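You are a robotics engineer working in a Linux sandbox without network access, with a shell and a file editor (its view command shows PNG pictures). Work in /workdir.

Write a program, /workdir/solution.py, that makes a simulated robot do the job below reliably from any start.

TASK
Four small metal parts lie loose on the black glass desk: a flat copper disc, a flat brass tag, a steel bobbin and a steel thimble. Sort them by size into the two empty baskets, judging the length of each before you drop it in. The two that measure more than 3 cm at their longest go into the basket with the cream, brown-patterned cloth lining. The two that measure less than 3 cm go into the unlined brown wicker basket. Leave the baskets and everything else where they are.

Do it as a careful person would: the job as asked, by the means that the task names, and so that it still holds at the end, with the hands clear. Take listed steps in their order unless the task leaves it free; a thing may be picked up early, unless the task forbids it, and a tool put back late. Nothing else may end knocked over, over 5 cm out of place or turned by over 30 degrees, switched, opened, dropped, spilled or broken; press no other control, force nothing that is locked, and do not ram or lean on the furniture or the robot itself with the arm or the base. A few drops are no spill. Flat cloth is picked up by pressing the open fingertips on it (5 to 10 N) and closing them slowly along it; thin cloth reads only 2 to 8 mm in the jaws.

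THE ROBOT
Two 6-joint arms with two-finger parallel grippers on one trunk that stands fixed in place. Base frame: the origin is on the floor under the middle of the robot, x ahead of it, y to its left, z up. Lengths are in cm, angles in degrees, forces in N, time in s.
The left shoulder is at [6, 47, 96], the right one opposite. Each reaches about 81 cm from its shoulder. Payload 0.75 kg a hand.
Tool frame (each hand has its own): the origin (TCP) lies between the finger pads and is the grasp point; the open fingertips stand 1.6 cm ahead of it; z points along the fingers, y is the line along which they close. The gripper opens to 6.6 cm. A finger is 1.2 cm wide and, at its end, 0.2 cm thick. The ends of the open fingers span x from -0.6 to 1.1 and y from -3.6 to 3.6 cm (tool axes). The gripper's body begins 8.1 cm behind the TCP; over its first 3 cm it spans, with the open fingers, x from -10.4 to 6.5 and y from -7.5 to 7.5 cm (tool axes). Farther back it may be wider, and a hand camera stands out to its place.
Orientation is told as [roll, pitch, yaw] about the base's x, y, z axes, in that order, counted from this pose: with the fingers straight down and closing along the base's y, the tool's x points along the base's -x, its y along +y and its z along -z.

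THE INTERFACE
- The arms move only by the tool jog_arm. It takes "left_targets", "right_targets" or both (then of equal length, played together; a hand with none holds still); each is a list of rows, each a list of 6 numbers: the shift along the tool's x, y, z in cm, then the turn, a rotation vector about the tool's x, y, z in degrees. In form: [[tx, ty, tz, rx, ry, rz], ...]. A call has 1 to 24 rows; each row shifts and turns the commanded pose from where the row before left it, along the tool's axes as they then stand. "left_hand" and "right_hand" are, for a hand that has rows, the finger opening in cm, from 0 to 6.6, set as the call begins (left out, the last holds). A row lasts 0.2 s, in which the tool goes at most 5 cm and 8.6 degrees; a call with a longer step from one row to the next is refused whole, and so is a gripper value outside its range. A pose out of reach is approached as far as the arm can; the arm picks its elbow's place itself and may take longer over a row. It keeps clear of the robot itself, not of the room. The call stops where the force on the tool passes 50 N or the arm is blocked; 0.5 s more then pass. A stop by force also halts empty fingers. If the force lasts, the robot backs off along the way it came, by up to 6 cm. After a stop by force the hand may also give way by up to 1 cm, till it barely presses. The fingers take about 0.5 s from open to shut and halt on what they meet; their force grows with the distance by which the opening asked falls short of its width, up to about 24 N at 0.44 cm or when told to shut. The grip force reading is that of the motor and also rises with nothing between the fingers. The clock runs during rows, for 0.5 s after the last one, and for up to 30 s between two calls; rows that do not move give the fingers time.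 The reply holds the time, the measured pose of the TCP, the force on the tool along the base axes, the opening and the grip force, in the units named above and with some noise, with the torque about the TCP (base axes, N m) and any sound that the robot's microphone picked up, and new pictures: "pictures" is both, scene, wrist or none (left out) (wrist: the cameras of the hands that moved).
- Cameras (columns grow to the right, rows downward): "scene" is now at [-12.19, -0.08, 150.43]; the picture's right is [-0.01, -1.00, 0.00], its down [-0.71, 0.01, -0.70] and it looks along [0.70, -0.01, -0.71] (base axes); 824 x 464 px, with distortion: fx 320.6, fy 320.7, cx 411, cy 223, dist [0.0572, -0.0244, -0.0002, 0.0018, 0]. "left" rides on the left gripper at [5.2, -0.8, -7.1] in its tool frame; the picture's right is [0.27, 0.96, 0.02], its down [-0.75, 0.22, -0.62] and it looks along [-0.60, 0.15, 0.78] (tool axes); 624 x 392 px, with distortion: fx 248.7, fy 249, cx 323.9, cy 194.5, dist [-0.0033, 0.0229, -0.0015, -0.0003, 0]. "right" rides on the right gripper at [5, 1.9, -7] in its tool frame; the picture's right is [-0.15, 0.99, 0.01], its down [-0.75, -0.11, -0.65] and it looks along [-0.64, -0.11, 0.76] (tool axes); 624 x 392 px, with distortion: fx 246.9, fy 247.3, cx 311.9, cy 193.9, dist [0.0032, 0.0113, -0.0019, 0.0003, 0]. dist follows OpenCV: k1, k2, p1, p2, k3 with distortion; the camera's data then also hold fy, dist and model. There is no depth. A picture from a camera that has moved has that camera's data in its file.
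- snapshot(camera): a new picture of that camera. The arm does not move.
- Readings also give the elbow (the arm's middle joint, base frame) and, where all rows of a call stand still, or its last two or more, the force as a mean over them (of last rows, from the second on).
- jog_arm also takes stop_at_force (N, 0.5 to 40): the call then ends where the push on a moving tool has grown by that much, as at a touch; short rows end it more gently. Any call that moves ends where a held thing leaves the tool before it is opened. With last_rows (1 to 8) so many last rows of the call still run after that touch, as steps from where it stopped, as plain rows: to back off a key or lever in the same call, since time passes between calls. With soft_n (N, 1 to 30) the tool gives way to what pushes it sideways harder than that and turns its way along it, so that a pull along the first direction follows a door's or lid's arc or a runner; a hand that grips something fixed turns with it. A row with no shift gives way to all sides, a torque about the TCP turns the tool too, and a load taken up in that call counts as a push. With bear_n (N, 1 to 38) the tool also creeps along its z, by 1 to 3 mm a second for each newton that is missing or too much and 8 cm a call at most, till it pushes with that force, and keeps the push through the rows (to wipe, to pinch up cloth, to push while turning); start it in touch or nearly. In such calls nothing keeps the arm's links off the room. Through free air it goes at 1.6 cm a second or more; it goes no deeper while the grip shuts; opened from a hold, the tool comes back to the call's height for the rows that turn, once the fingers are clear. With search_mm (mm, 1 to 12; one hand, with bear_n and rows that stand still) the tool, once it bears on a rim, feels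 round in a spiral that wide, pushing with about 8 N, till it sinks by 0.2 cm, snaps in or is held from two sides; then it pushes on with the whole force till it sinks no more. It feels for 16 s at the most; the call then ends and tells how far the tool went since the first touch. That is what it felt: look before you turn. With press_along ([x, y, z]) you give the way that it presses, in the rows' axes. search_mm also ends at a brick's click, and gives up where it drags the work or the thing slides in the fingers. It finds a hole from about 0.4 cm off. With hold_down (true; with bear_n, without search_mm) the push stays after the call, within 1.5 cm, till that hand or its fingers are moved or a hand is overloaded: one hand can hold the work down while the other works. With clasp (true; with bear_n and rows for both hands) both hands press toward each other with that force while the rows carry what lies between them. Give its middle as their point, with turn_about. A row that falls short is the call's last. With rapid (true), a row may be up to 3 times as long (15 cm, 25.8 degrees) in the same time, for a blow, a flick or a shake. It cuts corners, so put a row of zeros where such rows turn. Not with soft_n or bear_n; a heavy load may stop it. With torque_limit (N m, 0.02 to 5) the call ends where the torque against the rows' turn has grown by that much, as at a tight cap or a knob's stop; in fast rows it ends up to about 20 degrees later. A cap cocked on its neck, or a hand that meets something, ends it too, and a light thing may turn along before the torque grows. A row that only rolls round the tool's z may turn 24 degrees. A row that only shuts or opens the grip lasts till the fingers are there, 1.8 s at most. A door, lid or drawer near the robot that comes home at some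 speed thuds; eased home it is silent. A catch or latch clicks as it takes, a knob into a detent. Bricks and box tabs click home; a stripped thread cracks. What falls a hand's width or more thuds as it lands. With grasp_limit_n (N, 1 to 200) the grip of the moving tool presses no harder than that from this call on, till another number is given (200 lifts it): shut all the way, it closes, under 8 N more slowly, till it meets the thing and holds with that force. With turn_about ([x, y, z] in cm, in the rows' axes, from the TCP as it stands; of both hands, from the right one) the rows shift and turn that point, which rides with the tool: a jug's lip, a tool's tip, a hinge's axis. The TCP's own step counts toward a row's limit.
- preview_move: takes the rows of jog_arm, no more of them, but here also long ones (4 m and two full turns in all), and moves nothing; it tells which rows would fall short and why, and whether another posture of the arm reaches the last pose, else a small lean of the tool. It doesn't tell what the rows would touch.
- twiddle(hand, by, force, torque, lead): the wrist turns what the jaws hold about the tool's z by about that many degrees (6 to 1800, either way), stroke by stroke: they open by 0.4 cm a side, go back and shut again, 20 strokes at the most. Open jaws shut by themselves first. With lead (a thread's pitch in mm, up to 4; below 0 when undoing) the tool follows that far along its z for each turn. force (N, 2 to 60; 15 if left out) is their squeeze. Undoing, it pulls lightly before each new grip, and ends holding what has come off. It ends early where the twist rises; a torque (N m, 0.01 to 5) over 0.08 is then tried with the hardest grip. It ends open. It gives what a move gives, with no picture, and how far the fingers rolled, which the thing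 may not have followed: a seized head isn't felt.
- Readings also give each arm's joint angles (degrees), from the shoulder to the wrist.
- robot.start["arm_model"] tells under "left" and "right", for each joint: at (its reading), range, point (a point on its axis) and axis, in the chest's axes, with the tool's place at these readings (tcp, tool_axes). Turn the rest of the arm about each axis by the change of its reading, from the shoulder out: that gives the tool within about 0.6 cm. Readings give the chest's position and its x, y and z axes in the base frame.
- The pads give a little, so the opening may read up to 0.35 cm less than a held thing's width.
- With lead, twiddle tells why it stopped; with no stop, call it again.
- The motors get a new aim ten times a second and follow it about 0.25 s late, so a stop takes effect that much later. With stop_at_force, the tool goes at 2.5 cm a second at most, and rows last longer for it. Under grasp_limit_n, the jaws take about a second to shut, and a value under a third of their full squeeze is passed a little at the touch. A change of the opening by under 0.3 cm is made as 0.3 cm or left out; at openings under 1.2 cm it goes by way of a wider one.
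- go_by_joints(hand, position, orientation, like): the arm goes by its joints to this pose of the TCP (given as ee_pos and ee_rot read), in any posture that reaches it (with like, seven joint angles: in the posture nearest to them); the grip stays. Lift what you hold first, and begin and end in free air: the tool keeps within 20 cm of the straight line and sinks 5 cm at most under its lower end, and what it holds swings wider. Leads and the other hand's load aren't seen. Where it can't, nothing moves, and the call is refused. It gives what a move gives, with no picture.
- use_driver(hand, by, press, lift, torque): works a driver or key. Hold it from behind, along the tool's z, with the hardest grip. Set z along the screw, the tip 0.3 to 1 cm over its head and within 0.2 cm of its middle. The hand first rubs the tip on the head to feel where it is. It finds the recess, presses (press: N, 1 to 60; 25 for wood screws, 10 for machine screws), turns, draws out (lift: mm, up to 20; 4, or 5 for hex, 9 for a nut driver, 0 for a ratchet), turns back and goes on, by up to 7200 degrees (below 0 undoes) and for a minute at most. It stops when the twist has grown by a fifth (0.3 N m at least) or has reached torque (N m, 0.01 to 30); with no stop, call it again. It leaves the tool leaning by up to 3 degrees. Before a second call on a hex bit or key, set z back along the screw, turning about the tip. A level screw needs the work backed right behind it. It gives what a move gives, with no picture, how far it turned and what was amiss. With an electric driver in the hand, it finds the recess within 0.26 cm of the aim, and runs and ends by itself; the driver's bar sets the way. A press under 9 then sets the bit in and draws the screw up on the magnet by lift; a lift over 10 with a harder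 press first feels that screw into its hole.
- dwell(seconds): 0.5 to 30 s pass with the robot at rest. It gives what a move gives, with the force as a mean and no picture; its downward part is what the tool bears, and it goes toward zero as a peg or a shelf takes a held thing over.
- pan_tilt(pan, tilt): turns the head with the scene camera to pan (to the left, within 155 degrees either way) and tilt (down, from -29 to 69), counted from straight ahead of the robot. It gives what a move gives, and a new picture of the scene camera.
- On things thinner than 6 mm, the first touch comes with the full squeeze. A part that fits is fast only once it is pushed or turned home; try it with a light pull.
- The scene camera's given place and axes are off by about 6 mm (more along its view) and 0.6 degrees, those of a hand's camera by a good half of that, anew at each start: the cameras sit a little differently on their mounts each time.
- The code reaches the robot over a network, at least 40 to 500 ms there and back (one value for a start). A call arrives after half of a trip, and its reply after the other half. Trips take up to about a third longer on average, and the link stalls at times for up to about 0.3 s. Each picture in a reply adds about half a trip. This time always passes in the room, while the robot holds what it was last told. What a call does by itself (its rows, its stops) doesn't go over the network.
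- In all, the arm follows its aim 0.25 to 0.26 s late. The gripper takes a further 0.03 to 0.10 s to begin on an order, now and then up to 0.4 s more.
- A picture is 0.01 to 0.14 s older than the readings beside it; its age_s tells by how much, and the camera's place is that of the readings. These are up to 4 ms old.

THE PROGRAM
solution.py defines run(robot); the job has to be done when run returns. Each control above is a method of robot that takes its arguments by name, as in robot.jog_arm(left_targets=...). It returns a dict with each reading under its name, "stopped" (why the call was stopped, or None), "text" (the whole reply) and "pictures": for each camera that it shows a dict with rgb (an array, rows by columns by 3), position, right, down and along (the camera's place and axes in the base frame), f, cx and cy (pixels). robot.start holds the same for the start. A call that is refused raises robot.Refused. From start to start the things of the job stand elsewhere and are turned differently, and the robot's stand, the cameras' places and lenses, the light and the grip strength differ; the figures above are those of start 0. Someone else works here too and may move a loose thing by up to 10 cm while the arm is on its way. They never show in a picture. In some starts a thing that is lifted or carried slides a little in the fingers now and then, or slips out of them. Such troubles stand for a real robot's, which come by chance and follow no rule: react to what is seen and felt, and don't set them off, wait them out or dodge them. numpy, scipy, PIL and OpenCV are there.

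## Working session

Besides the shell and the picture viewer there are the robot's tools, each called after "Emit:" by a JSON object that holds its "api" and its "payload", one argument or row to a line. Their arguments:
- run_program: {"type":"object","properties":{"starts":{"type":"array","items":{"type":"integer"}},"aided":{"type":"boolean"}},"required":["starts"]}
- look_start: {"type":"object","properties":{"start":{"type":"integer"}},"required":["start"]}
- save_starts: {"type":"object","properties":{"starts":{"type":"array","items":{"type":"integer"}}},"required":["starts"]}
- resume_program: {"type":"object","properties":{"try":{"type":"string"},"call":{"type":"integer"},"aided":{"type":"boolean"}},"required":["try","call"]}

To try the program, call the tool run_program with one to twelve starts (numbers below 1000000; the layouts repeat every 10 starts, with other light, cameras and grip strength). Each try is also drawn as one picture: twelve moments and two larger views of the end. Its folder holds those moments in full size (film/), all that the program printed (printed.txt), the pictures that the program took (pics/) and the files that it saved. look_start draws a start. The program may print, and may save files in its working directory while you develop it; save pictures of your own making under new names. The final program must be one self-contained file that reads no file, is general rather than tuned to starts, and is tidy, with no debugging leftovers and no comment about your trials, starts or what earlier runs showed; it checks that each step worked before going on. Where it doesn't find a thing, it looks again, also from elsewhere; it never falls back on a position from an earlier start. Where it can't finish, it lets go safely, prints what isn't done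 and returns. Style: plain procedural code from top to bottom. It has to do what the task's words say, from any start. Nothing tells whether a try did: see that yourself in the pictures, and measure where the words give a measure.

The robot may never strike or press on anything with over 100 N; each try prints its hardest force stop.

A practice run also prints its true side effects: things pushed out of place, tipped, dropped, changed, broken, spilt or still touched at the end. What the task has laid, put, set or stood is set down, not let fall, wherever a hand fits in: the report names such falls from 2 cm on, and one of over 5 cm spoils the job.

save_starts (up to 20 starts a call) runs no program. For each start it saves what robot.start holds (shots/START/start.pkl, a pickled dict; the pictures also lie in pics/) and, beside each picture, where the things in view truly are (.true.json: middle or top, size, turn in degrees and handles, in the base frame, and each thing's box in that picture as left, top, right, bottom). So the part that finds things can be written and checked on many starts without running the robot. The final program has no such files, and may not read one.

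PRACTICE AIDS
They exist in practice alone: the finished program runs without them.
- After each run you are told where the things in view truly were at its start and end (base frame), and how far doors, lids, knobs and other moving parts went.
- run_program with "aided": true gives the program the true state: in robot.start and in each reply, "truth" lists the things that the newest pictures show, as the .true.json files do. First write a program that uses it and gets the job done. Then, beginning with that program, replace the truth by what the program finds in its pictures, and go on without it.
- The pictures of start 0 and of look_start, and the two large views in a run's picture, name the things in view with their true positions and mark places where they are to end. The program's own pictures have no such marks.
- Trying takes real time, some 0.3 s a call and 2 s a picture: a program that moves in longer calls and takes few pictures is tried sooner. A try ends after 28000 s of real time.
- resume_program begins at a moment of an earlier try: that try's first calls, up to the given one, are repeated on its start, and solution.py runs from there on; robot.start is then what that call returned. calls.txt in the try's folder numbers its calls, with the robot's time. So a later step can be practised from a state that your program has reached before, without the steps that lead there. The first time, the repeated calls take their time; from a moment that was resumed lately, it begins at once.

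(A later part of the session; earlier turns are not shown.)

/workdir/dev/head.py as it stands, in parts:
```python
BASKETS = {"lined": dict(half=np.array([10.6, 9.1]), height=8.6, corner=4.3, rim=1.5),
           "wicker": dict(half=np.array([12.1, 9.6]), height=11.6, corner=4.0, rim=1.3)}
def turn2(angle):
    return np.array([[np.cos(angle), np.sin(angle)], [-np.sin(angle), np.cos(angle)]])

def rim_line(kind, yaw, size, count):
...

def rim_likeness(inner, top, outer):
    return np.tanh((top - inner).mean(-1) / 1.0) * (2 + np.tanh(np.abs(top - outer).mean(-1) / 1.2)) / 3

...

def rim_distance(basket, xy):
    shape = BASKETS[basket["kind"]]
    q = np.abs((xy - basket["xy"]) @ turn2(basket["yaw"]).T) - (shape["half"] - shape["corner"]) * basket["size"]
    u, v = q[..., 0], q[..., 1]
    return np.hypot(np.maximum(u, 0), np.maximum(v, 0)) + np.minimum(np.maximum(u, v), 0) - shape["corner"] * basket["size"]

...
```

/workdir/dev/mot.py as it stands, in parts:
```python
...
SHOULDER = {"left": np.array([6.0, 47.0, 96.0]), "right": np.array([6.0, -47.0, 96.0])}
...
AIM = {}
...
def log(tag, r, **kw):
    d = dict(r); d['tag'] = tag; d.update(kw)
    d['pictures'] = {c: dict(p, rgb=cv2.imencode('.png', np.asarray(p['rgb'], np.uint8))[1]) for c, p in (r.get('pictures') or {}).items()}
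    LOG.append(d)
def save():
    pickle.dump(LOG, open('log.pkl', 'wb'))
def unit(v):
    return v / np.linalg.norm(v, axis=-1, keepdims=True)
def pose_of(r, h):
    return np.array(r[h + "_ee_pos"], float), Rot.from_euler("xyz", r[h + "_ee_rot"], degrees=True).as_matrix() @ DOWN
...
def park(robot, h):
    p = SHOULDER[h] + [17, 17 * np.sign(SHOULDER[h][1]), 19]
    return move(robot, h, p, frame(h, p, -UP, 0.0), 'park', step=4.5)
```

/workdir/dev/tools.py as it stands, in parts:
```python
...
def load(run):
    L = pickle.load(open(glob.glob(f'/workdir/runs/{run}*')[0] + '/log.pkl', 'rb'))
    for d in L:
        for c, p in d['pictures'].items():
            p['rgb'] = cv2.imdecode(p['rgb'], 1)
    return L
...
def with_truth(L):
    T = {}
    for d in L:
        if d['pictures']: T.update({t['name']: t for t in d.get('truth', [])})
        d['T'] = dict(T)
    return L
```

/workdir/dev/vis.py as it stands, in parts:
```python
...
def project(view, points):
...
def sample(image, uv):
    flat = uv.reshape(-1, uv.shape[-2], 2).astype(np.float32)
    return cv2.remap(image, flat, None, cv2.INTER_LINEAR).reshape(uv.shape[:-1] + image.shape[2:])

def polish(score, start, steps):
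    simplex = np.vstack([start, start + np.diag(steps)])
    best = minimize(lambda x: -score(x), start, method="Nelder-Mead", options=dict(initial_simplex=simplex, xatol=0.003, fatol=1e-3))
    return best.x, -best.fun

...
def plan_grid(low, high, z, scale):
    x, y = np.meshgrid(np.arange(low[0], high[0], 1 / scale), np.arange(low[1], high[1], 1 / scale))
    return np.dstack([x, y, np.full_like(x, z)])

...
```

View /workdir/dev/a.png

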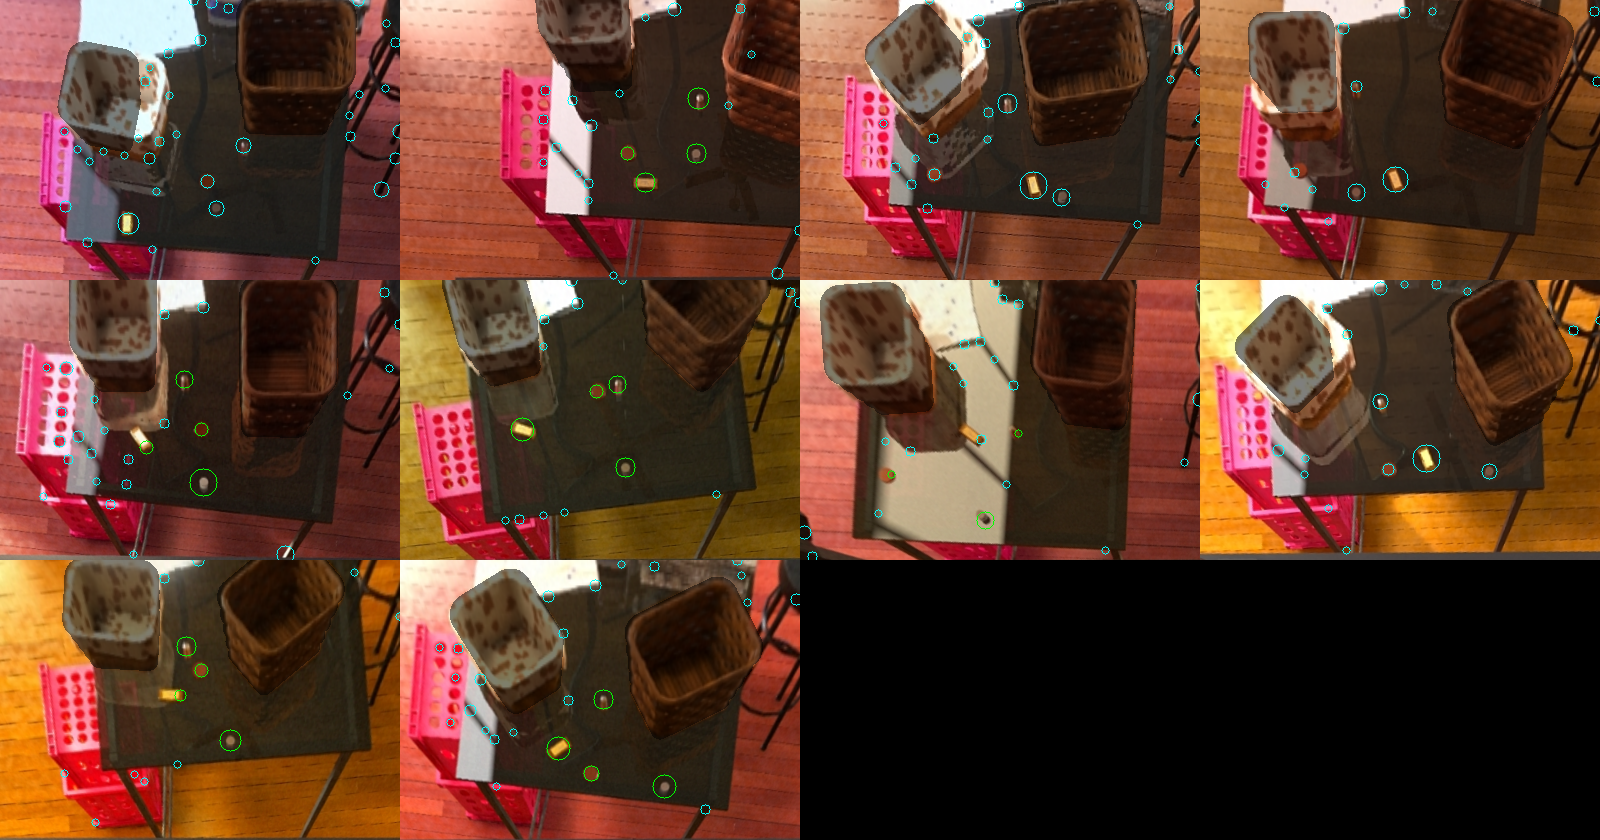

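```bash
cd /workdir/dev; python3 - <<'EOF'
s=open('head.py').read()
a=s.index('def rim_likeness'); b=s.index('def rim_distance')
s=s[:a]+'''def material(kind, rgb):
    red, green, blue = np.moveaxis(rgb, -1, 0)
    if kind == "lined":
        return (red > 90) & (red > green - 15) & (green > blue - 15) & (blue > 0.22 * red)
    return (red > 1.25 * green) & (red > 1.8 * blue) & (blue < 60)

def rim_likeness(inner, top, outer, facing):
    inner, outer = np.sqrt(top) - np.sqrt(inner), np.sqrt(top) - np.sqrt(outer)
    far = 0.7 * np.tanh(inner.mean(-1)) + 0.3 * np.tanh(np.abs(outer).mean(-1))
    near = 0.7 * np.tanh(outer.mean(-1)) + 0.3 * np.tanh(inner.mean(-1))
    return far + (near - far) * np.clip(0.5 + 2 * facing, 0, 1)

def rim_score(view, kind, desk, x):
    points, normals = rim_line(kind, x[2], x[3], 120)
    points = np.c_[x[:2] + points, np.full(120, desk + BASKETS[kind]["height"] * x[3] - 0.3)]
    uv = project(view, points + np.c_[normals, np.zeros(120)] * np.array([-1.3, 0, 1.3])[:, None, None])
    facing = (unit(view["position"][:2] - points[:, :2]) * normals).sum(-1)
    return rim_likeness(*sample(view["rgb"], uv).astype(np.float32), facing).mean()

def find_basket(view, kind, desk, low, high):
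    grid = plan_grid(low, high, desk + BASKETS[kind]["height"], 2)
    plan = sample(cv2.GaussianBlur(view["rgb"].astype(np.float32), (0, 0), 0.7), project(view, grid))
    share = cv2.blur(material(kind, plan).astype(np.float32), (27, 27))
    plausible = np.minimum(share / 0.8, 1)
    pixels = plan_grid((0, 0), plan.shape[1::-1], 0, 1)[..., :2]
    toward = unit(view["position"][:2] - grid[..., :2] + 1e-6)
    normals = [turn2(a)[0] for a in np.arange(16) * np.pi / 8]
    likeness = [np.pad(rim_likeness(sample(plan, pixels - 3 * n), plan, sample(plan, pixels + 3 * n), toward @ n), 40).astype(np.float32) for n in normals]
    rows, columns = plausible.shape
    guesses = []
    for size in (0.92, 0.96, 1.0, 1.04, 1.08):
        for yaw in np.radians(np.arange(0, 180, 4)):
            points, normals = rim_line(kind, yaw, size, 60)
            facing = np.round(np.arctan2(normals[:, 1], normals[:, 0]) * 8 / np.pi).astype(int) % 16
            votes = plausible * sum(likeness[k][j:j + rows, i:i + columns] for k, (i, j) in zip(facing, np.round(2 * points + 40).astype(int)))
            guesses.append((votes.max(), *grid.reshape(-1, 3)[votes.argmax(), :2], yaw, size))
    x, quality = max((polish(lambda x: rim_score(view, kind, desk, x), np.array(g[1:]), [0.3, 0.3, 0.03, 0.02]) for g in sorted(guesses)[-4:]), key=lambda f: f[1])
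    return dict(kind=kind, xy=x[:2], yaw=x[2], size=x[3], quality=quality, inside=100*sample(share, (x[None, :2] - low) * 2),
                second=max([g[0] / 60 for g in guesses if np.linalg.norm(g[1:3] - x[:2]) > 3 or abs(np.sin(g[3] - x[2])) > .3] + [0]), first=max(guesses)[0] / 60)

'''+s[b:]
open('head.py','w').write(s)
EOF
python3 t5.py | grep lined; python3 -c "
from tools import *
L=with_truth(load('005_start20'))
for a,d in zip(L[3:],L[4:]):
  if a['T']['wicker basket']['centre']!=d['T']['wicker basket']['centre']:
    for e in (a,d): print(e.get('time_s'),e['tag'],e.get('part'),e.get('k'),e['left_ee_pos'],e['right_ee_pos'],[t['name'] for t in e['truth']])
print(L[3].keys())"; cd ..; cat > dev/e5.py <<'EOF'
def run(robot):
    s = robot.start; log('start', s)
    T = {t['name']: t for t in s['truth']}
    for h in SHOULDER: AIM[h] = pose_of(s, h)
    for h in SHOULDER: park(robot, h)
    r = robot.snapshot(camera='scene'); log('scene', r)
    T.update({t['name']: t for t in r['truth']})
    c = np.mean([T[n]['centre'] for n in ('lined basket', 'wicker basket')], 0)
    r = robot.pan_tilt(pan=float(np.degrees(np.arctan2(c[1], c[0] + 12))), tilt=45); log('scene', r)
    r = robot.pan_tilt(pan=float(np.degrees(np.arctan2(c[1], c[0] + 12))), tilt=30); log('scene', r)
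    save()
EOF
cat dev/mot.py dev/e5.py > solution.py
```

```text
20 lined [-2.3  0.5] yaw 2 s 1.019 q 0.88 0.88/0.67 [91]  wicker [-1.8  0.7] yaw 0 s 1.018 q 0.96 0.94/0.71 [98]   0.7s
21 lined [1.7 0.4] yaw 3 s 1.050 q 0.88 0.82/0.67 [94]  wicker [ 1.5 -0.3] yaw -1 s 1.026 q 0.96 0.95/0.69 [100]   0.7s
22 lined [-0.3 -0.6] yaw -1 s 1.019 q 0.80 0.78/0.69 [99]  wicker [-1.2 -0.3] yaw -1 s 1.013 q 0.95 0.94/0.75 [99]   0.7s
23 lined [-0.1 -0.6] yaw 1 s 1.041 q 0.89 0.89/0.75 [96]  wicker [-0.  -0.3] yaw 0 s 1.015 q 0.95 0.92/0.62 [100]   0.7s
24 lined [-0.2 -0.3] yaw 2 s 0.994 q 0.95 0.94/0.77 [98]  wicker [-0.4  0.3] yaw 1 s 0.995 q 0.97 0.92/0.63 [100]   0.7s
25 lined [-0.5  0.5] yaw 3 s 1.015 q 0.87 0.88/0.62 [99]  wicker [-0.2  0.1] yaw 1 s 1.020 q 0.95 0.88/0.66 [98]   0.7s
26 lined [-0.7  1.7] yaw 1 s 1.025 q 0.89 0.88/0.73 [95]  wicker [-0.4  1.5] yaw 1 s 1.015 q 0.97 0.89/0.64 [99]   0.8s
27 lined [1.5 2.8] yaw -0 s 1.039 q 0.76 0.78/0.64 [100]  wicker [1.6 2.8] yaw -0 s 1.023 q 0.96 0.94/0.65 [98]   0.7s
28 lined [0.2 0.7] yaw 1 s 1.019 q 0.94 0.90/0.63 [98]  wicker [-0.1  0.9] yaw 0 s 1.022 q 0.95 0.89/0.59 [100]   0.8s
29 lined [0.5 1.1] yaw 3 s 1.049 q 0.87 0.86/0.71 [96]  wicker [0.4 0.8] yaw 0 s 1.024 q 0.95 0.91/0.64 [100]   0.7s
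48.0 view thimble 1 [56.83, 1.84, 96.14] [22.74, -64.09, 114.42] ['thimble', 'wicker basket', 'steel bobbin', 'brass fob', 'lined basket', 'copper disc', 'fabric bag', 'paper stack', 'paper stack']
51.8 view thimble 2 [47.98, 4.88, 94.27] [22.74, -64.09, 114.42] ['thimble', 'wicker basket', 'steel bobbin', 'brass fob', 'lined basket', 'copper disc']
dict_keys(['stopped', 'text', 'taken', 'truth', 'pictures', 'tag', 'T'])
```

Emit:
{"api": "run_program", "payload": {
  "starts": [30,31,32,33,34,35,36,37,38,39,6,46],
  "aided": true
}}

```text
start 30: the program ran to its end; ended at 10 s after 5 calls; force stops 0; side effects: none; picture: runs/006_start30/film.png
truly, at the start (base frame, cm): thimble middle [53.8, -1.1, 79.3], turned 122.0 degrees; wicker basket middle [66.0, -12.0, 83.9], turned 179.0 degrees; steel bobbin middle [39.0, 6.1, 78.7], turned 23.0 degrees; brass fob middle [35.9, 28.4, 78.3], turned -2.0 degrees; lined basket middle [60.0, 28.3, 82.4], turned -103.0 degrees; copper disc middle [46.4, 8.4, 78.3], turned -78.0 degrees
truly, at the end (base frame, cm): thimble middle [53.8, -1.1, 79.3], turned 122.0 degrees; wicker basket middle [66.0, -12.0, 83.9], turned 179.0 degrees; steel bobbin middle [39.0, 6.1, 78.7], turned 23.0 degrees; brass fob middle [35.9, 28.4, 78.3], turned -2.0 degrees; lined basket middle [60.0, 28.3, 82.4], turned -103.0 degrees; copper disc middle [46.4, 8.4, 78.3], turned -78.0 degrees

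start 31: the program ran to its end; ended at 9 s after 5 calls; force stops 0; side effects: none; picture: runs/006_start31/film.png
truly, at the start (base frame, cm): thimble middle [61.7, 3.8, 79.6], turned -70.0 degrees; wicker basket middle [62.4, -15.2, 84.5], turned -19.0 degrees; steel bobbin middle [49.1, 4.8, 79.1], turned -12.0 degrees; brass fob middle [42.7, 17.2, 78.7], turned 88.0 degrees; lined basket middle [77.3, 28.8, 83.0], turned -178.0 degrees; copper disc middle [50.2, 21.5, 78.7], turned 42.0 degrees
truly, at the end (base frame, cm): thimble middle [61.7, 3.8, 79.6], turned -70.0 degrees; wicker basket middle [62.4, -15.2, 84.5], turned -19.0 degrees; steel bobbin middle [49.1, 4.8, 79.1], turned -12.0 degrees; brass fob middle [42.7, 17.2, 78.7], turned 88.0 degrees; lined basket middle [77.3, 28.8, 83.0], turned -178.0 degrees; copper disc middle [50.2, 21.5, 78.7], turned 42.0 degrees

start 32: the program ran to its end; ended at 10 s after 5 calls; force stops 0; side effects: none; picture: runs/006_start32/film.png
truly, at the start (base frame, cm): thimble middle [63.5, 6.3, 79.6], turned -172.0 degrees; wicker basket middle [64.1, -10.2, 84.6], turned 10.0 degrees; steel bobbin middle [41.1, -7.2, 79.2], turned -139.0 degrees; brass fob middle [44.3, -0.1, 78.8], turned -166.0 degrees; lined basket middle [66.1, 23.7, 83.0], turned -45.0 degrees; copper disc middle [46.7, 24.6, 78.7], turned 84.0 degrees
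truly, at the end (base frame, cm): thimble middle [63.5, 6.3, 79.6], turned -172.0 degrees; wicker basket middle [64.1, -10.2, 84.6], turned 10.0 degrees; steel bobbin middle [41.1, -7.2, 79.2], turned -139.0 degrees; brass fob middle [44.3, -0.1, 78.8], turned -166.0 degrees; lined basket middle [66.1, 23.7, 83.0], turned -45.0 degrees; copper disc middle [46.7, 24.6, 78.7], turned 84.0 degrees

start 33: the program ran to its end; ended at 11 s after 5 calls; force stops 0; side effects: none; picture: runs/006_start33/film.png
truly, at the start (base frame, cm): thimble middle [66.4, 18.6, 80.0], turned 118.0 degrees; wicker basket middle [63.3, -15.7, 84.6], turned -21.0 degrees; steel bobbin middle [41.1, 18.4, 79.4], turned -54.0 degrees; brass fob middle [44.8, 8.9, 79.0], turned 22.0 degrees; lined basket middle [63.9, 30.4, 83.1], turned 2.0 degrees; copper disc middle [47.3, 32.8, 78.9], turned 114.0 degrees
truly, at the end (base frame, cm): thimble middle [66.4, 18.6, 80.0], turned 118.0 degrees; wicker basket middle [63.3, -15.7, 84.6], turned -21.0 degrees; steel bobbin middle [41.1, 18.4, 79.4], turned -54.0 degrees; brass fob middle [44.8, 8.9, 79.0], turned 22.0 degrees; lined basket middle [63.9, 30.4, 83.1], turned 2.0 degrees; copper disc middle [47.3, 32.8, 78.9], turned 114.0 degrees

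start 34: the program ran to its end; ended at 11 s after 5 calls; force stops 0; side effects: none; picture: runs/006_start34/film.png
truly, at the start (base frame, cm): thimble middle [63.3, 5.5, 78.7], turned 86.0 degrees; wicker basket middle [61.9, -17.5, 83.6], turned 90.0 degrees; steel bobbin middle [38.5, 0.6, 78.2], turned 180.0 degrees; brass fob middle [49.9, 16.6, 77.8], turned 36.0 degrees; lined basket middle [71.2, 20.8, 82.1], turned 179.0 degrees; copper disc middle [52.5, 1.3, 77.8], turned 138.0 degrees
truly, at the end (base frame, cm): thimble middle [63.3, 5.5, 78.7], turned 86.0 degrees; wicker basket middle [61.9, -17.5, 83.6], turned 90.0 degrees; steel bobbin middle [38.5, 0.6, 78.2], turned 180.0 degrees; brass fob middle [49.9, 16.6, 77.8], turned 36.0 degrees; lined basket middle [71.2, 20.8, 82.1], turned 179.0 degrees; copper disc middle [52.5, 1.3, 77.8], turned 138.0 degrees

start 35: the program ran to its end; ended at 10 s after 5 calls; force stops 0; side effects: none; picture: runs/006_start35/film.png
truly, at the start (base frame, cm): thimble middle [62.3, 3.7, 78.6], turned 76.0 degrees; wicker basket middle [73.8, -15.0, 83.1], turned -44.0 degrees; steel bobbin middle [42.3, 2.2, 78.0], turned -165.0 degrees; brass fob middle [52.5, 27.4, 77.6], turned 72.0 degrees; lined basket middle [73.2, 31.4, 81.6], turned -168.0 degrees; copper disc middle [62.2, 8.8, 77.6], turned -10.0 degrees
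truly, at the end (base frame, cm): thimble middle [62.3, 3.7, 78.6], turned 76.0 degrees; wicker basket middle [73.8, -15.0, 83.1], turned -44.0 degrees; steel bobbin middle [42.3, 2.2, 78.0], turned -165.0 degrees; brass fob middle [52.5, 27.4, 77.6], turned 72.0 degrees; lined basket middle [73.2, 31.4, 81.6], turned -168.0 degrees; copper disc middle [62.2, 8.8, 77.6], turned -10.0 degrees

start 36: the program ran to its end; ended at 9 s after 5 calls; force stops 0; side effects: none; picture: runs/006_start36/film.png
truly, at the start (base frame, cm): thimble middle [51.4, 40.6, 79.6], turned 145.0 degrees; wicker basket middle [64.1, 20.2, 84.4], turned -97.0 degrees; steel bobbin middle [30.9, 48.8, 79.2], turned -162.0 degrees; brass fob middle [51.5, 51.6, 78.8], turned -129.0 degrees; lined basket middle [65.8, 68.4, 83.0], turned -178.0 degrees; copper disc middle [41.4, 72.6, 78.7], turned -40.0 degrees
truly, at the end (base frame, cm): thimble middle [51.4, 40.6, 79.6], turned 145.0 degrees; wicker basket middle [64.1, 20.2, 84.4], turned -97.0 degrees; steel bobbin middle [30.9, 48.8, 79.2], turned -162.0 degrees; brass fob middle [51.5, 51.6, 78.8], turned -129.0 degrees; lined basket middle [65.8, 68.4, 83.0], turned -178.0 degrees; copper disc middle [41.4, 72.6, 78.7], turned -40.0 degrees

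start 37: the program ran to its end; ended at 9 s after 5 calls; force stops 0; side effects: none; picture: runs/006_start37/film.png
truly, at the start (base frame, cm): thimble middle [55.9, 14.4, 79.5], turned -99.0 degrees; wicker basket middle [59.1, -15.1, 84.2], turned -62.0 degrees; steel bobbin middle [39.4, -12.0, 79.1], turned -1.0 degrees; brass fob middle [43.1, 3.5, 78.7], turned 22.0 degrees; lined basket middle [60.9, 32.2, 82.7], turned 137.0 degrees; copper disc middle [40.5, 13.0, 78.6], turned 51.0 degrees
truly, at the end (base frame, cm): thimble middle [55.9, 14.4, 79.5], turned -99.0 degrees; wicker basket middle [59.1, -15.1, 84.2], turned -62.0 degrees; steel bobbin middle [39.4, -12.0, 79.1], turned -1.0 degrees; brass fob middle [43.1, 3.5, 78.7], turned 22.0 degrees; lined basket middle [60.9, 32.2, 82.7], turned 137.0 degrees; copper disc middle [40.5, 13.0, 78.6], turned 51.0 degrees

start 38: the program ran to its end; ended at 11 s after 5 calls; force stops 0; side effects: none; picture: runs/006_start38/film.png
truly, at the start (base frame, cm): thimble middle [66.0, 12.5, 79.2], turned 104.0 degrees; wicker basket middle [67.3, -9.5, 83.6], turned 39.0 degrees; steel bobbin middle [43.5, 1.8, 78.7], turned -17.0 degrees; brass fob middle [55.6, 16.6, 78.3], turned -91.0 degrees; lined basket middle [69.3, 28.1, 82.1], turned -96.0 degrees; copper disc middle [61.8, 9.4, 78.3], turned -122.0 degrees
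truly, at the end (base frame, cm): thimble middle [66.0, 12.5, 79.2], turned 104.0 degrees; wicker basket middle [67.3, -9.5, 83.6], turned 39.0 degrees; steel bobbin middle [43.5, 1.8, 78.7], turned -17.0 degrees; brass fob middle [55.6, 16.6, 78.3], turned -91.0 degrees; lined basket middle [69.3, 28.1, 82.1], turned -96.0 degrees; copper disc middle [61.8, 9.4, 78.3], turned -122.0 degrees

start 39: the program ran to its end; ended at 10 s after 5 calls; force stops 0; side effects: none; picture: runs/006_start39/film.png
truly, at the start (base frame, cm): thimble middle [52.8, 0.4, 79.4], turned 122.0 degrees; wicker basket middle [55.9, -18.6, 84.0], turned 26.0 degrees; steel bobbin middle [32.2, -14.3, 78.8], turned -100.0 degrees; brass fob middle [42.3, 11.6, 78.4], turned -54.0 degrees; lined basket middle [61.7, 21.5, 82.5], turned -146.0 degrees; copper disc middle [36.0, 3.8, 78.3], turned -63.0 degrees
truly, at the end (base frame, cm): thimble middle [52.8, 0.4, 79.4], turned 122.0 degrees; wicker basket middle [55.9, -18.6, 84.0], turned 26.0 degrees; steel bobbin middle [32.2, -14.3, 78.8], turned -100.0 degrees; brass fob middle [42.3, 11.6, 78.4], turned -54.0 degrees; lined basket middle [61.7, 21.5, 82.5], turned -146.0 degrees; copper disc middle [36.0, 3.8, 78.3], turned -63.0 degrees

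start 6: the program ran to its end; ended at 7 s after 5 calls; force stops 0; side effects: none; picture: runs/006_start6/film.png
truly, at the start (base frame, cm): thimble middle [51.4, 40.6, 79.6], turned 145.0 degrees; wicker basket middle [64.1, 20.2, 84.4], turned -97.0 degrees; steel bobbin middle [30.9, 48.8, 79.2], turned -162.0 degrees; brass fob middle [51.5, 51.6, 78.8], turned -129.0 degrees; lined basket middle [65.8, 68.4, 83.0], turned -178.0 degrees; copper disc middle [41.4, 72.6, 78.7], turned -40.0 degrees
truly, at the end (base frame, cm): thimble middle [51.4, 40.6, 79.6], turned 145.0 degrees; wicker basket middle [64.1, 20.2, 84.4], turned -97.0 degrees; steel bobbin middle [30.9, 48.8, 79.2], turned -162.0 degrees; brass fob middle [51.5, 51.6, 78.8], turned -129.0 degrees; lined basket middle [65.8, 68.4, 83.0], turned -178.0 degrees; copper disc middle [41.4, 72.6, 78.7], turned -40.0 degrees

start 46: the program ran to its end; ended at 9 s after 5 calls; force stops 0; side effects: none; picture: runs/006_start46/film.png
truly, at the start (base frame, cm): thimble middle [51.4, 40.6, 79.6], turned 145.0 degrees; wicker basket middle [64.1, 20.2, 84.4], turned -97.0 degrees; steel bobbin middle [30.9, 48.8, 79.2], turned -162.0 degrees; brass fob middle [51.5, 51.6, 78.8], turned -129.0 degrees; lined basket middle [65.8, 68.4, 83.0], turned -178.0 degrees; copper disc middle [41.4, 72.6, 78.7], turned -40.0 degrees
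truly, at the end (base frame, cm): thimble middle [51.4, 40.6, 79.6], turned 145.0 degrees; wicker basket middle [64.1, 20.2, 84.4], turned -97.0 degrees; steel bobbin middle [30.9, 48.8, 79.2], turned -162.0 degrees; brass fob middle [51.5, 51.6, 78.8], turned -129.0 degrees; lined basket middle [65.8, 68.4, 83.0], turned -178.0 degrees; copper disc middle [41.4, 72.6, 78.7], turned -40.0 degrees
```

```bash
cd /workdir && ls dev runs | head -80 && cat dev/mot.py && cat dev/vis.py
```

```text
dev:
a.png
base.py
e1.py
e2.py
e3.py
e4.py
e5.py
head.py
m0.png
m1.png
m2.png
mot.py
obs.pkl
plan.py
t1.py
t2.py
t3.py
t4.py
t5.py
tools.py
vis.py
w0.png

runs:
002_start0
003_start11
004_start0
004_start3
004_start7
005_start20
005_start21
005_start22
005_start23
005_start24
005_start25
005_start26
005_start27
005_start28
005_start29
006_start30
006_start31
006_start32
006_start33
006_start34
006_start35
006_start36
006_start37
006_start38
006_start39
006_start46
006_start6
import numpy as np, cv2, pickle, os, time
from scipy.spatial.transform import Rotation as Rot
DOWN = np.diag([-1.0, 1.0, -1.0])
SHOULDER = {"left": np.array([6.0, 47.0, 96.0]), "right": np.array([6.0, -47.0, 96.0])}
UP = np.array([0.0, 0.0, 1.0])
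UPPER_ARM, FOREARM, WRIST_BACK = 30.6, 30.0, 20.0
REACH = 59.3
TIP = np.array([0.2, 0.0, 1.6])
LOG = []
AIM = {}
LAST = {}
def log(tag, r, **kw):
    d = dict(r); d['tag'] = tag; d.update(kw)
    d['pictures'] = {c: dict(p, rgb=cv2.imencode('.png', np.asarray(p['rgb'], np.uint8))[1]) for c, p in (r.get('pictures') or {}).items()}
    LOG.append(d)
def save():
    pickle.dump(LOG, open('log.pkl', 'wb'))
def unit(v):
    return v / np.linalg.norm(v, axis=-1, keepdims=True)
def pose_of(r, h):
    return np.array(r[h + "_ee_pos"], float), Rot.from_euler("xyz", r[h + "_ee_rot"], degrees=True).as_matrix() @ DOWN
def forearm(h, p, z):
    w = p - WRIST_BACK * z - SHOULDER[h]
    d = np.linalg.norm(w, axis=-1, keepdims=True)
    slope = np.arcsin(w[..., 2:] / d) - np.arccos(np.clip((d * d + FOREARM ** 2 - UPPER_ARM ** 2) / (2 * d * FOREARM), -1, 1))
    return unit(w * [1, 1, 0]) * np.cos(slope) + UP * np.sin(slope), d[..., 0]
def wrist_roll(h, p, R):
    hinge = np.cross(forearm(h, p, R[..., 2])[0], R[..., 2])
    return np.arctan2((hinge * R[..., 0]).sum(-1), (hinge * R[..., 1]).sum(-1))
def frame(h, p, z, roll):
    hinge = unit(np.cross(forearm(h, p, z)[0], z))
    y = hinge * np.cos(roll) + np.cross(z, hinge) * np.sin(roll)
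    return np.stack([np.cross(y, z), y, z], -1)
def within_reach(h, p, z):
    w = p - WRIST_BACK * z - SHOULDER[h]
    excess = np.hypot(w[0], w[1]) - np.sqrt(REACH ** 2 - w[2] ** 2)
    return p - unit(w * [1, 1, 0]) * max(excess, 0)
def move(robot, h, p1, R1, tag='', step=3.0, **kw):
    p0, R0 = AIM[h]
    p1 = within_reach(h, np.array(p1, float), R1[:, 2])
    r0, r1 = wrist_roll(h, p0, R0), wrist_roll(h, p1, R1)
    n = int(np.linalg.norm(p1 - p0) / step) + 1
    while True:
        rows, p, R = [], p0, R0
        for t in np.arange(1, n + 1) / n:
            z = unit(R0[:, 2] * (1 - t) + R1[:, 2] * t)
            q = within_reach(h, p0 * (1 - t) + p1 * t, z)
            Q = frame(h, q, z, r0 * (1 - t) + r1 * t)
            rows.append(np.r_[R.T @ (q - p), Rot.from_matrix(R.T @ Q).as_rotvec(degrees=True)])
            p, R = q, Q
        if np.linalg.norm(np.array(rows)[:, 3:], axis=1).max() < 8.3: break
        n += 1 + n // 8
    rows = np.array(rows).tolist() + [[0.0] * 6]
    pics = kw.pop('pictures', None)
    AIM[h] = p, R
    while rows:
        k = dict(kw)
        if len(rows) <= 24 and pics: k['pictures'] = pics
        r = robot.jog_arm(**{h + '_targets': rows[:24]}, **k)
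        rows = rows[24:]
        if r['stopped']:
            AIM[h] = pose_of(r, h); print(tag, r['stopped']); break
    log(tag, r, cmd=(p, R), hand=h)
    return r
def park(robot, h):
    p = SHOULDER[h] + [17, 17 * np.sign(SHOULDER[h][1]), 19]
    return move(robot, h, p, frame(h, p, -UP, 0.0), 'park', step=4.5)
from scipy.ndimage import map_coordinates, binary_fill_holes
from scipy.optimize import minimize, least_squares

def view_of(picture):
    return dict(picture, rgb=np.asarray(picture["rgb"], np.uint8), position=np.array(picture["position"], float),
                axes=np.array([picture["right"], picture["down"], picture["along"]], float).T)

def project(view, points):
    c = (points - view["position"]) @ view["axes"]
    depth = np.maximum(c[..., 2], 0.45 * np.linalg.norm(c, axis=-1))
    x, y = c[..., 0] / depth, c[..., 1] / depth
    k1, k2, p1, p2, k3 = view["dist"]
    r = np.minimum(x * x + y * y, 3.0)
    gain = 1 + r * (k1 + r * (k2 + r * k3))
    uv = np.stack([view["cx"] + view["f"] * (x * gain + 2 * p1 * x * y + p2 * (r + 2 * x * x)),
                   view["cy"] + view["fy"] * (y * gain + p1 * (r + 2 * y * y) + 2 * p2 * x * y)], -1)
    return np.where((c[..., 2] < depth)[..., None], -1000.0, uv)

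def sample(image, uv):
    flat = uv.reshape(-1, uv.shape[-2], 2).astype(np.float32)
    return cv2.remap(image, flat, None, cv2.INTER_LINEAR).reshape(uv.shape[:-1] + image.shape[2:])

def polish(score, start, steps):
    simplex = np.vstack([start, start + np.diag(steps)])
    best = minimize(lambda x: -score(x), start, method="Nelder-Mead", options=dict(initial_simplex=simplex, xatol=0.003, fatol=1e-3))
    return best.x, -best.fun

def edge_directions(rgb, blur):
    image = cv2.GaussianBlur(np.sqrt(rgb.astype(np.float32) + 4), (0, 0), blur)
    gx, gy = cv2.Sobel(image, -1, 1, 0) * blur / 8, cv2.Sobel(image, -1, 0, 1) * blur / 8
    peak = cv2.dilate((gx * gx + gy * gy).sum(-1), np.ones((int(4 * blur + 1),) * 2, np.uint8)) + 0.01
    return np.dstack([(gy * gy - gx * gx).sum(-1) / peak, -2 * (gx * gy).sum(-1) / peak])

FINGER_EDGES = np.array([[[0.79, 3.27, 1.6], [-0.1, 3.27, 1.6]], [[-0.1, 3.27, 1.6], [-1.82, 3.76, -3.0]], [[0.79, 3.43, 1.6], [1.56, 3.72, -2.0]]])

def calibrate_mount(hand, replies):
    p, R = pose_of(replies[0], hand)
    view = view_of(replies[0]["pictures"][hand])
    view.update(position=R.T @ (view["position"] - p), axes=R.T @ view["axes"])
    edges = np.vstack([FINGER_EDGES, FINGER_EDGES * [1, -1, 1]])
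    points = np.linspace(edges[:, 0], edges[:, 1], 12)
    along = unit(project(view, points[2:]) - project(view, points[:-2])).reshape(-1, 2)
    wanted = np.c_[along[:, 0] ** 2 - along[:, 1] ** 2, 2 * along[:, 0] * along[:, 1]]
    points = points[1:-1].reshape(-1, 3)
    coarse, fine = (np.mean([edge_directions(np.asarray(r["pictures"][hand]["rgb"]), blur) for r in replies], 0) for blur in (2.5, 1.2))
    def fit(shift, image=fine):
        return (sample(image, project(view, points - shift[..., None, :])) * wanted).sum(-1).mean(-1)
    shifts = np.mgrid[-0.9:0.91:0.1, -0.9:0.91:0.1, -1.8:1.81:0.2].reshape(3, -1).T @ view["axes"].T
    shift, quality = polish(fit, shifts[fit(shifts, coarse).argmax()], [0.08] * 3)
    return view["position"] + shift, view["axes"], shift, quality

def plan_grid(low, high, z, scale):
    x, y = np.meshgrid(np.arange(low[0], high[0], 1 / scale), np.arange(low[1], high[1], 1 / scale))
    return np.dstack([x, y, np.full_like(x, z)])

def disc(size):
    size = int(size) | 1
    return cv2.getStructuringElement(cv2.MORPH_ELLIPSE, (size, size))

def outlines(view, centre, z, half=14.0, scale=16):
    low = np.asarray(centre[:2]) - half
    uv = project(view, plan_grid(low, low + 2 * half, z, scale))
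    bright = np.log(cv2.GaussianBlur(sample(view["rgb"].max(-1).astype(np.float32), uv), (0, 0), 1.0) + 10)
    found = []
    for level in np.arange(3.3, 5.55, 0.06):
        for contour in cv2.findContours((bright > level).astype(np.uint8), cv2.RETR_LIST, cv2.CHAIN_APPROX_NONE)[0]:
            area = -cv2.contourArea(contour, oriented=True) / scale ** 2
            if not 1.4 < area < 24 or area < 0.85 * cv2.contourArea(cv2.convexHull(contour)) / scale ** 2:
                continue
            rim = contour[:, 0].astype(np.float32)
            outward = unit(rim - rim.mean(0)) * 0.15 * scale
            step = np.percentile(sample(bright, rim - outward) - sample(bright, rim + outward), 25)
            xy, sides, angle = cv2.minAreaRect((low + rim / scale).astype(np.float32))
            if step > 0.18 and min(sides) > 1.0 and max(sides) < 7.5:
                found.append(dict(xy=np.array(xy), length=max(sides), width=min(sides), yaw=np.radians(angle + 90 * (sides[1] > sides[0])),
                                  fill=area / (sides[0] * sides[1]), edge=step, rank=step * area ** 0.75, rim=low + rim / scale))
    kept = []
    for f in sorted(found, key=lambda f: -f["rank"]):
        if all(np.linalg.norm(f["xy"] - k["xy"]) > 1.6 for k in kept):
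            kept.append(f)
    return kept
```

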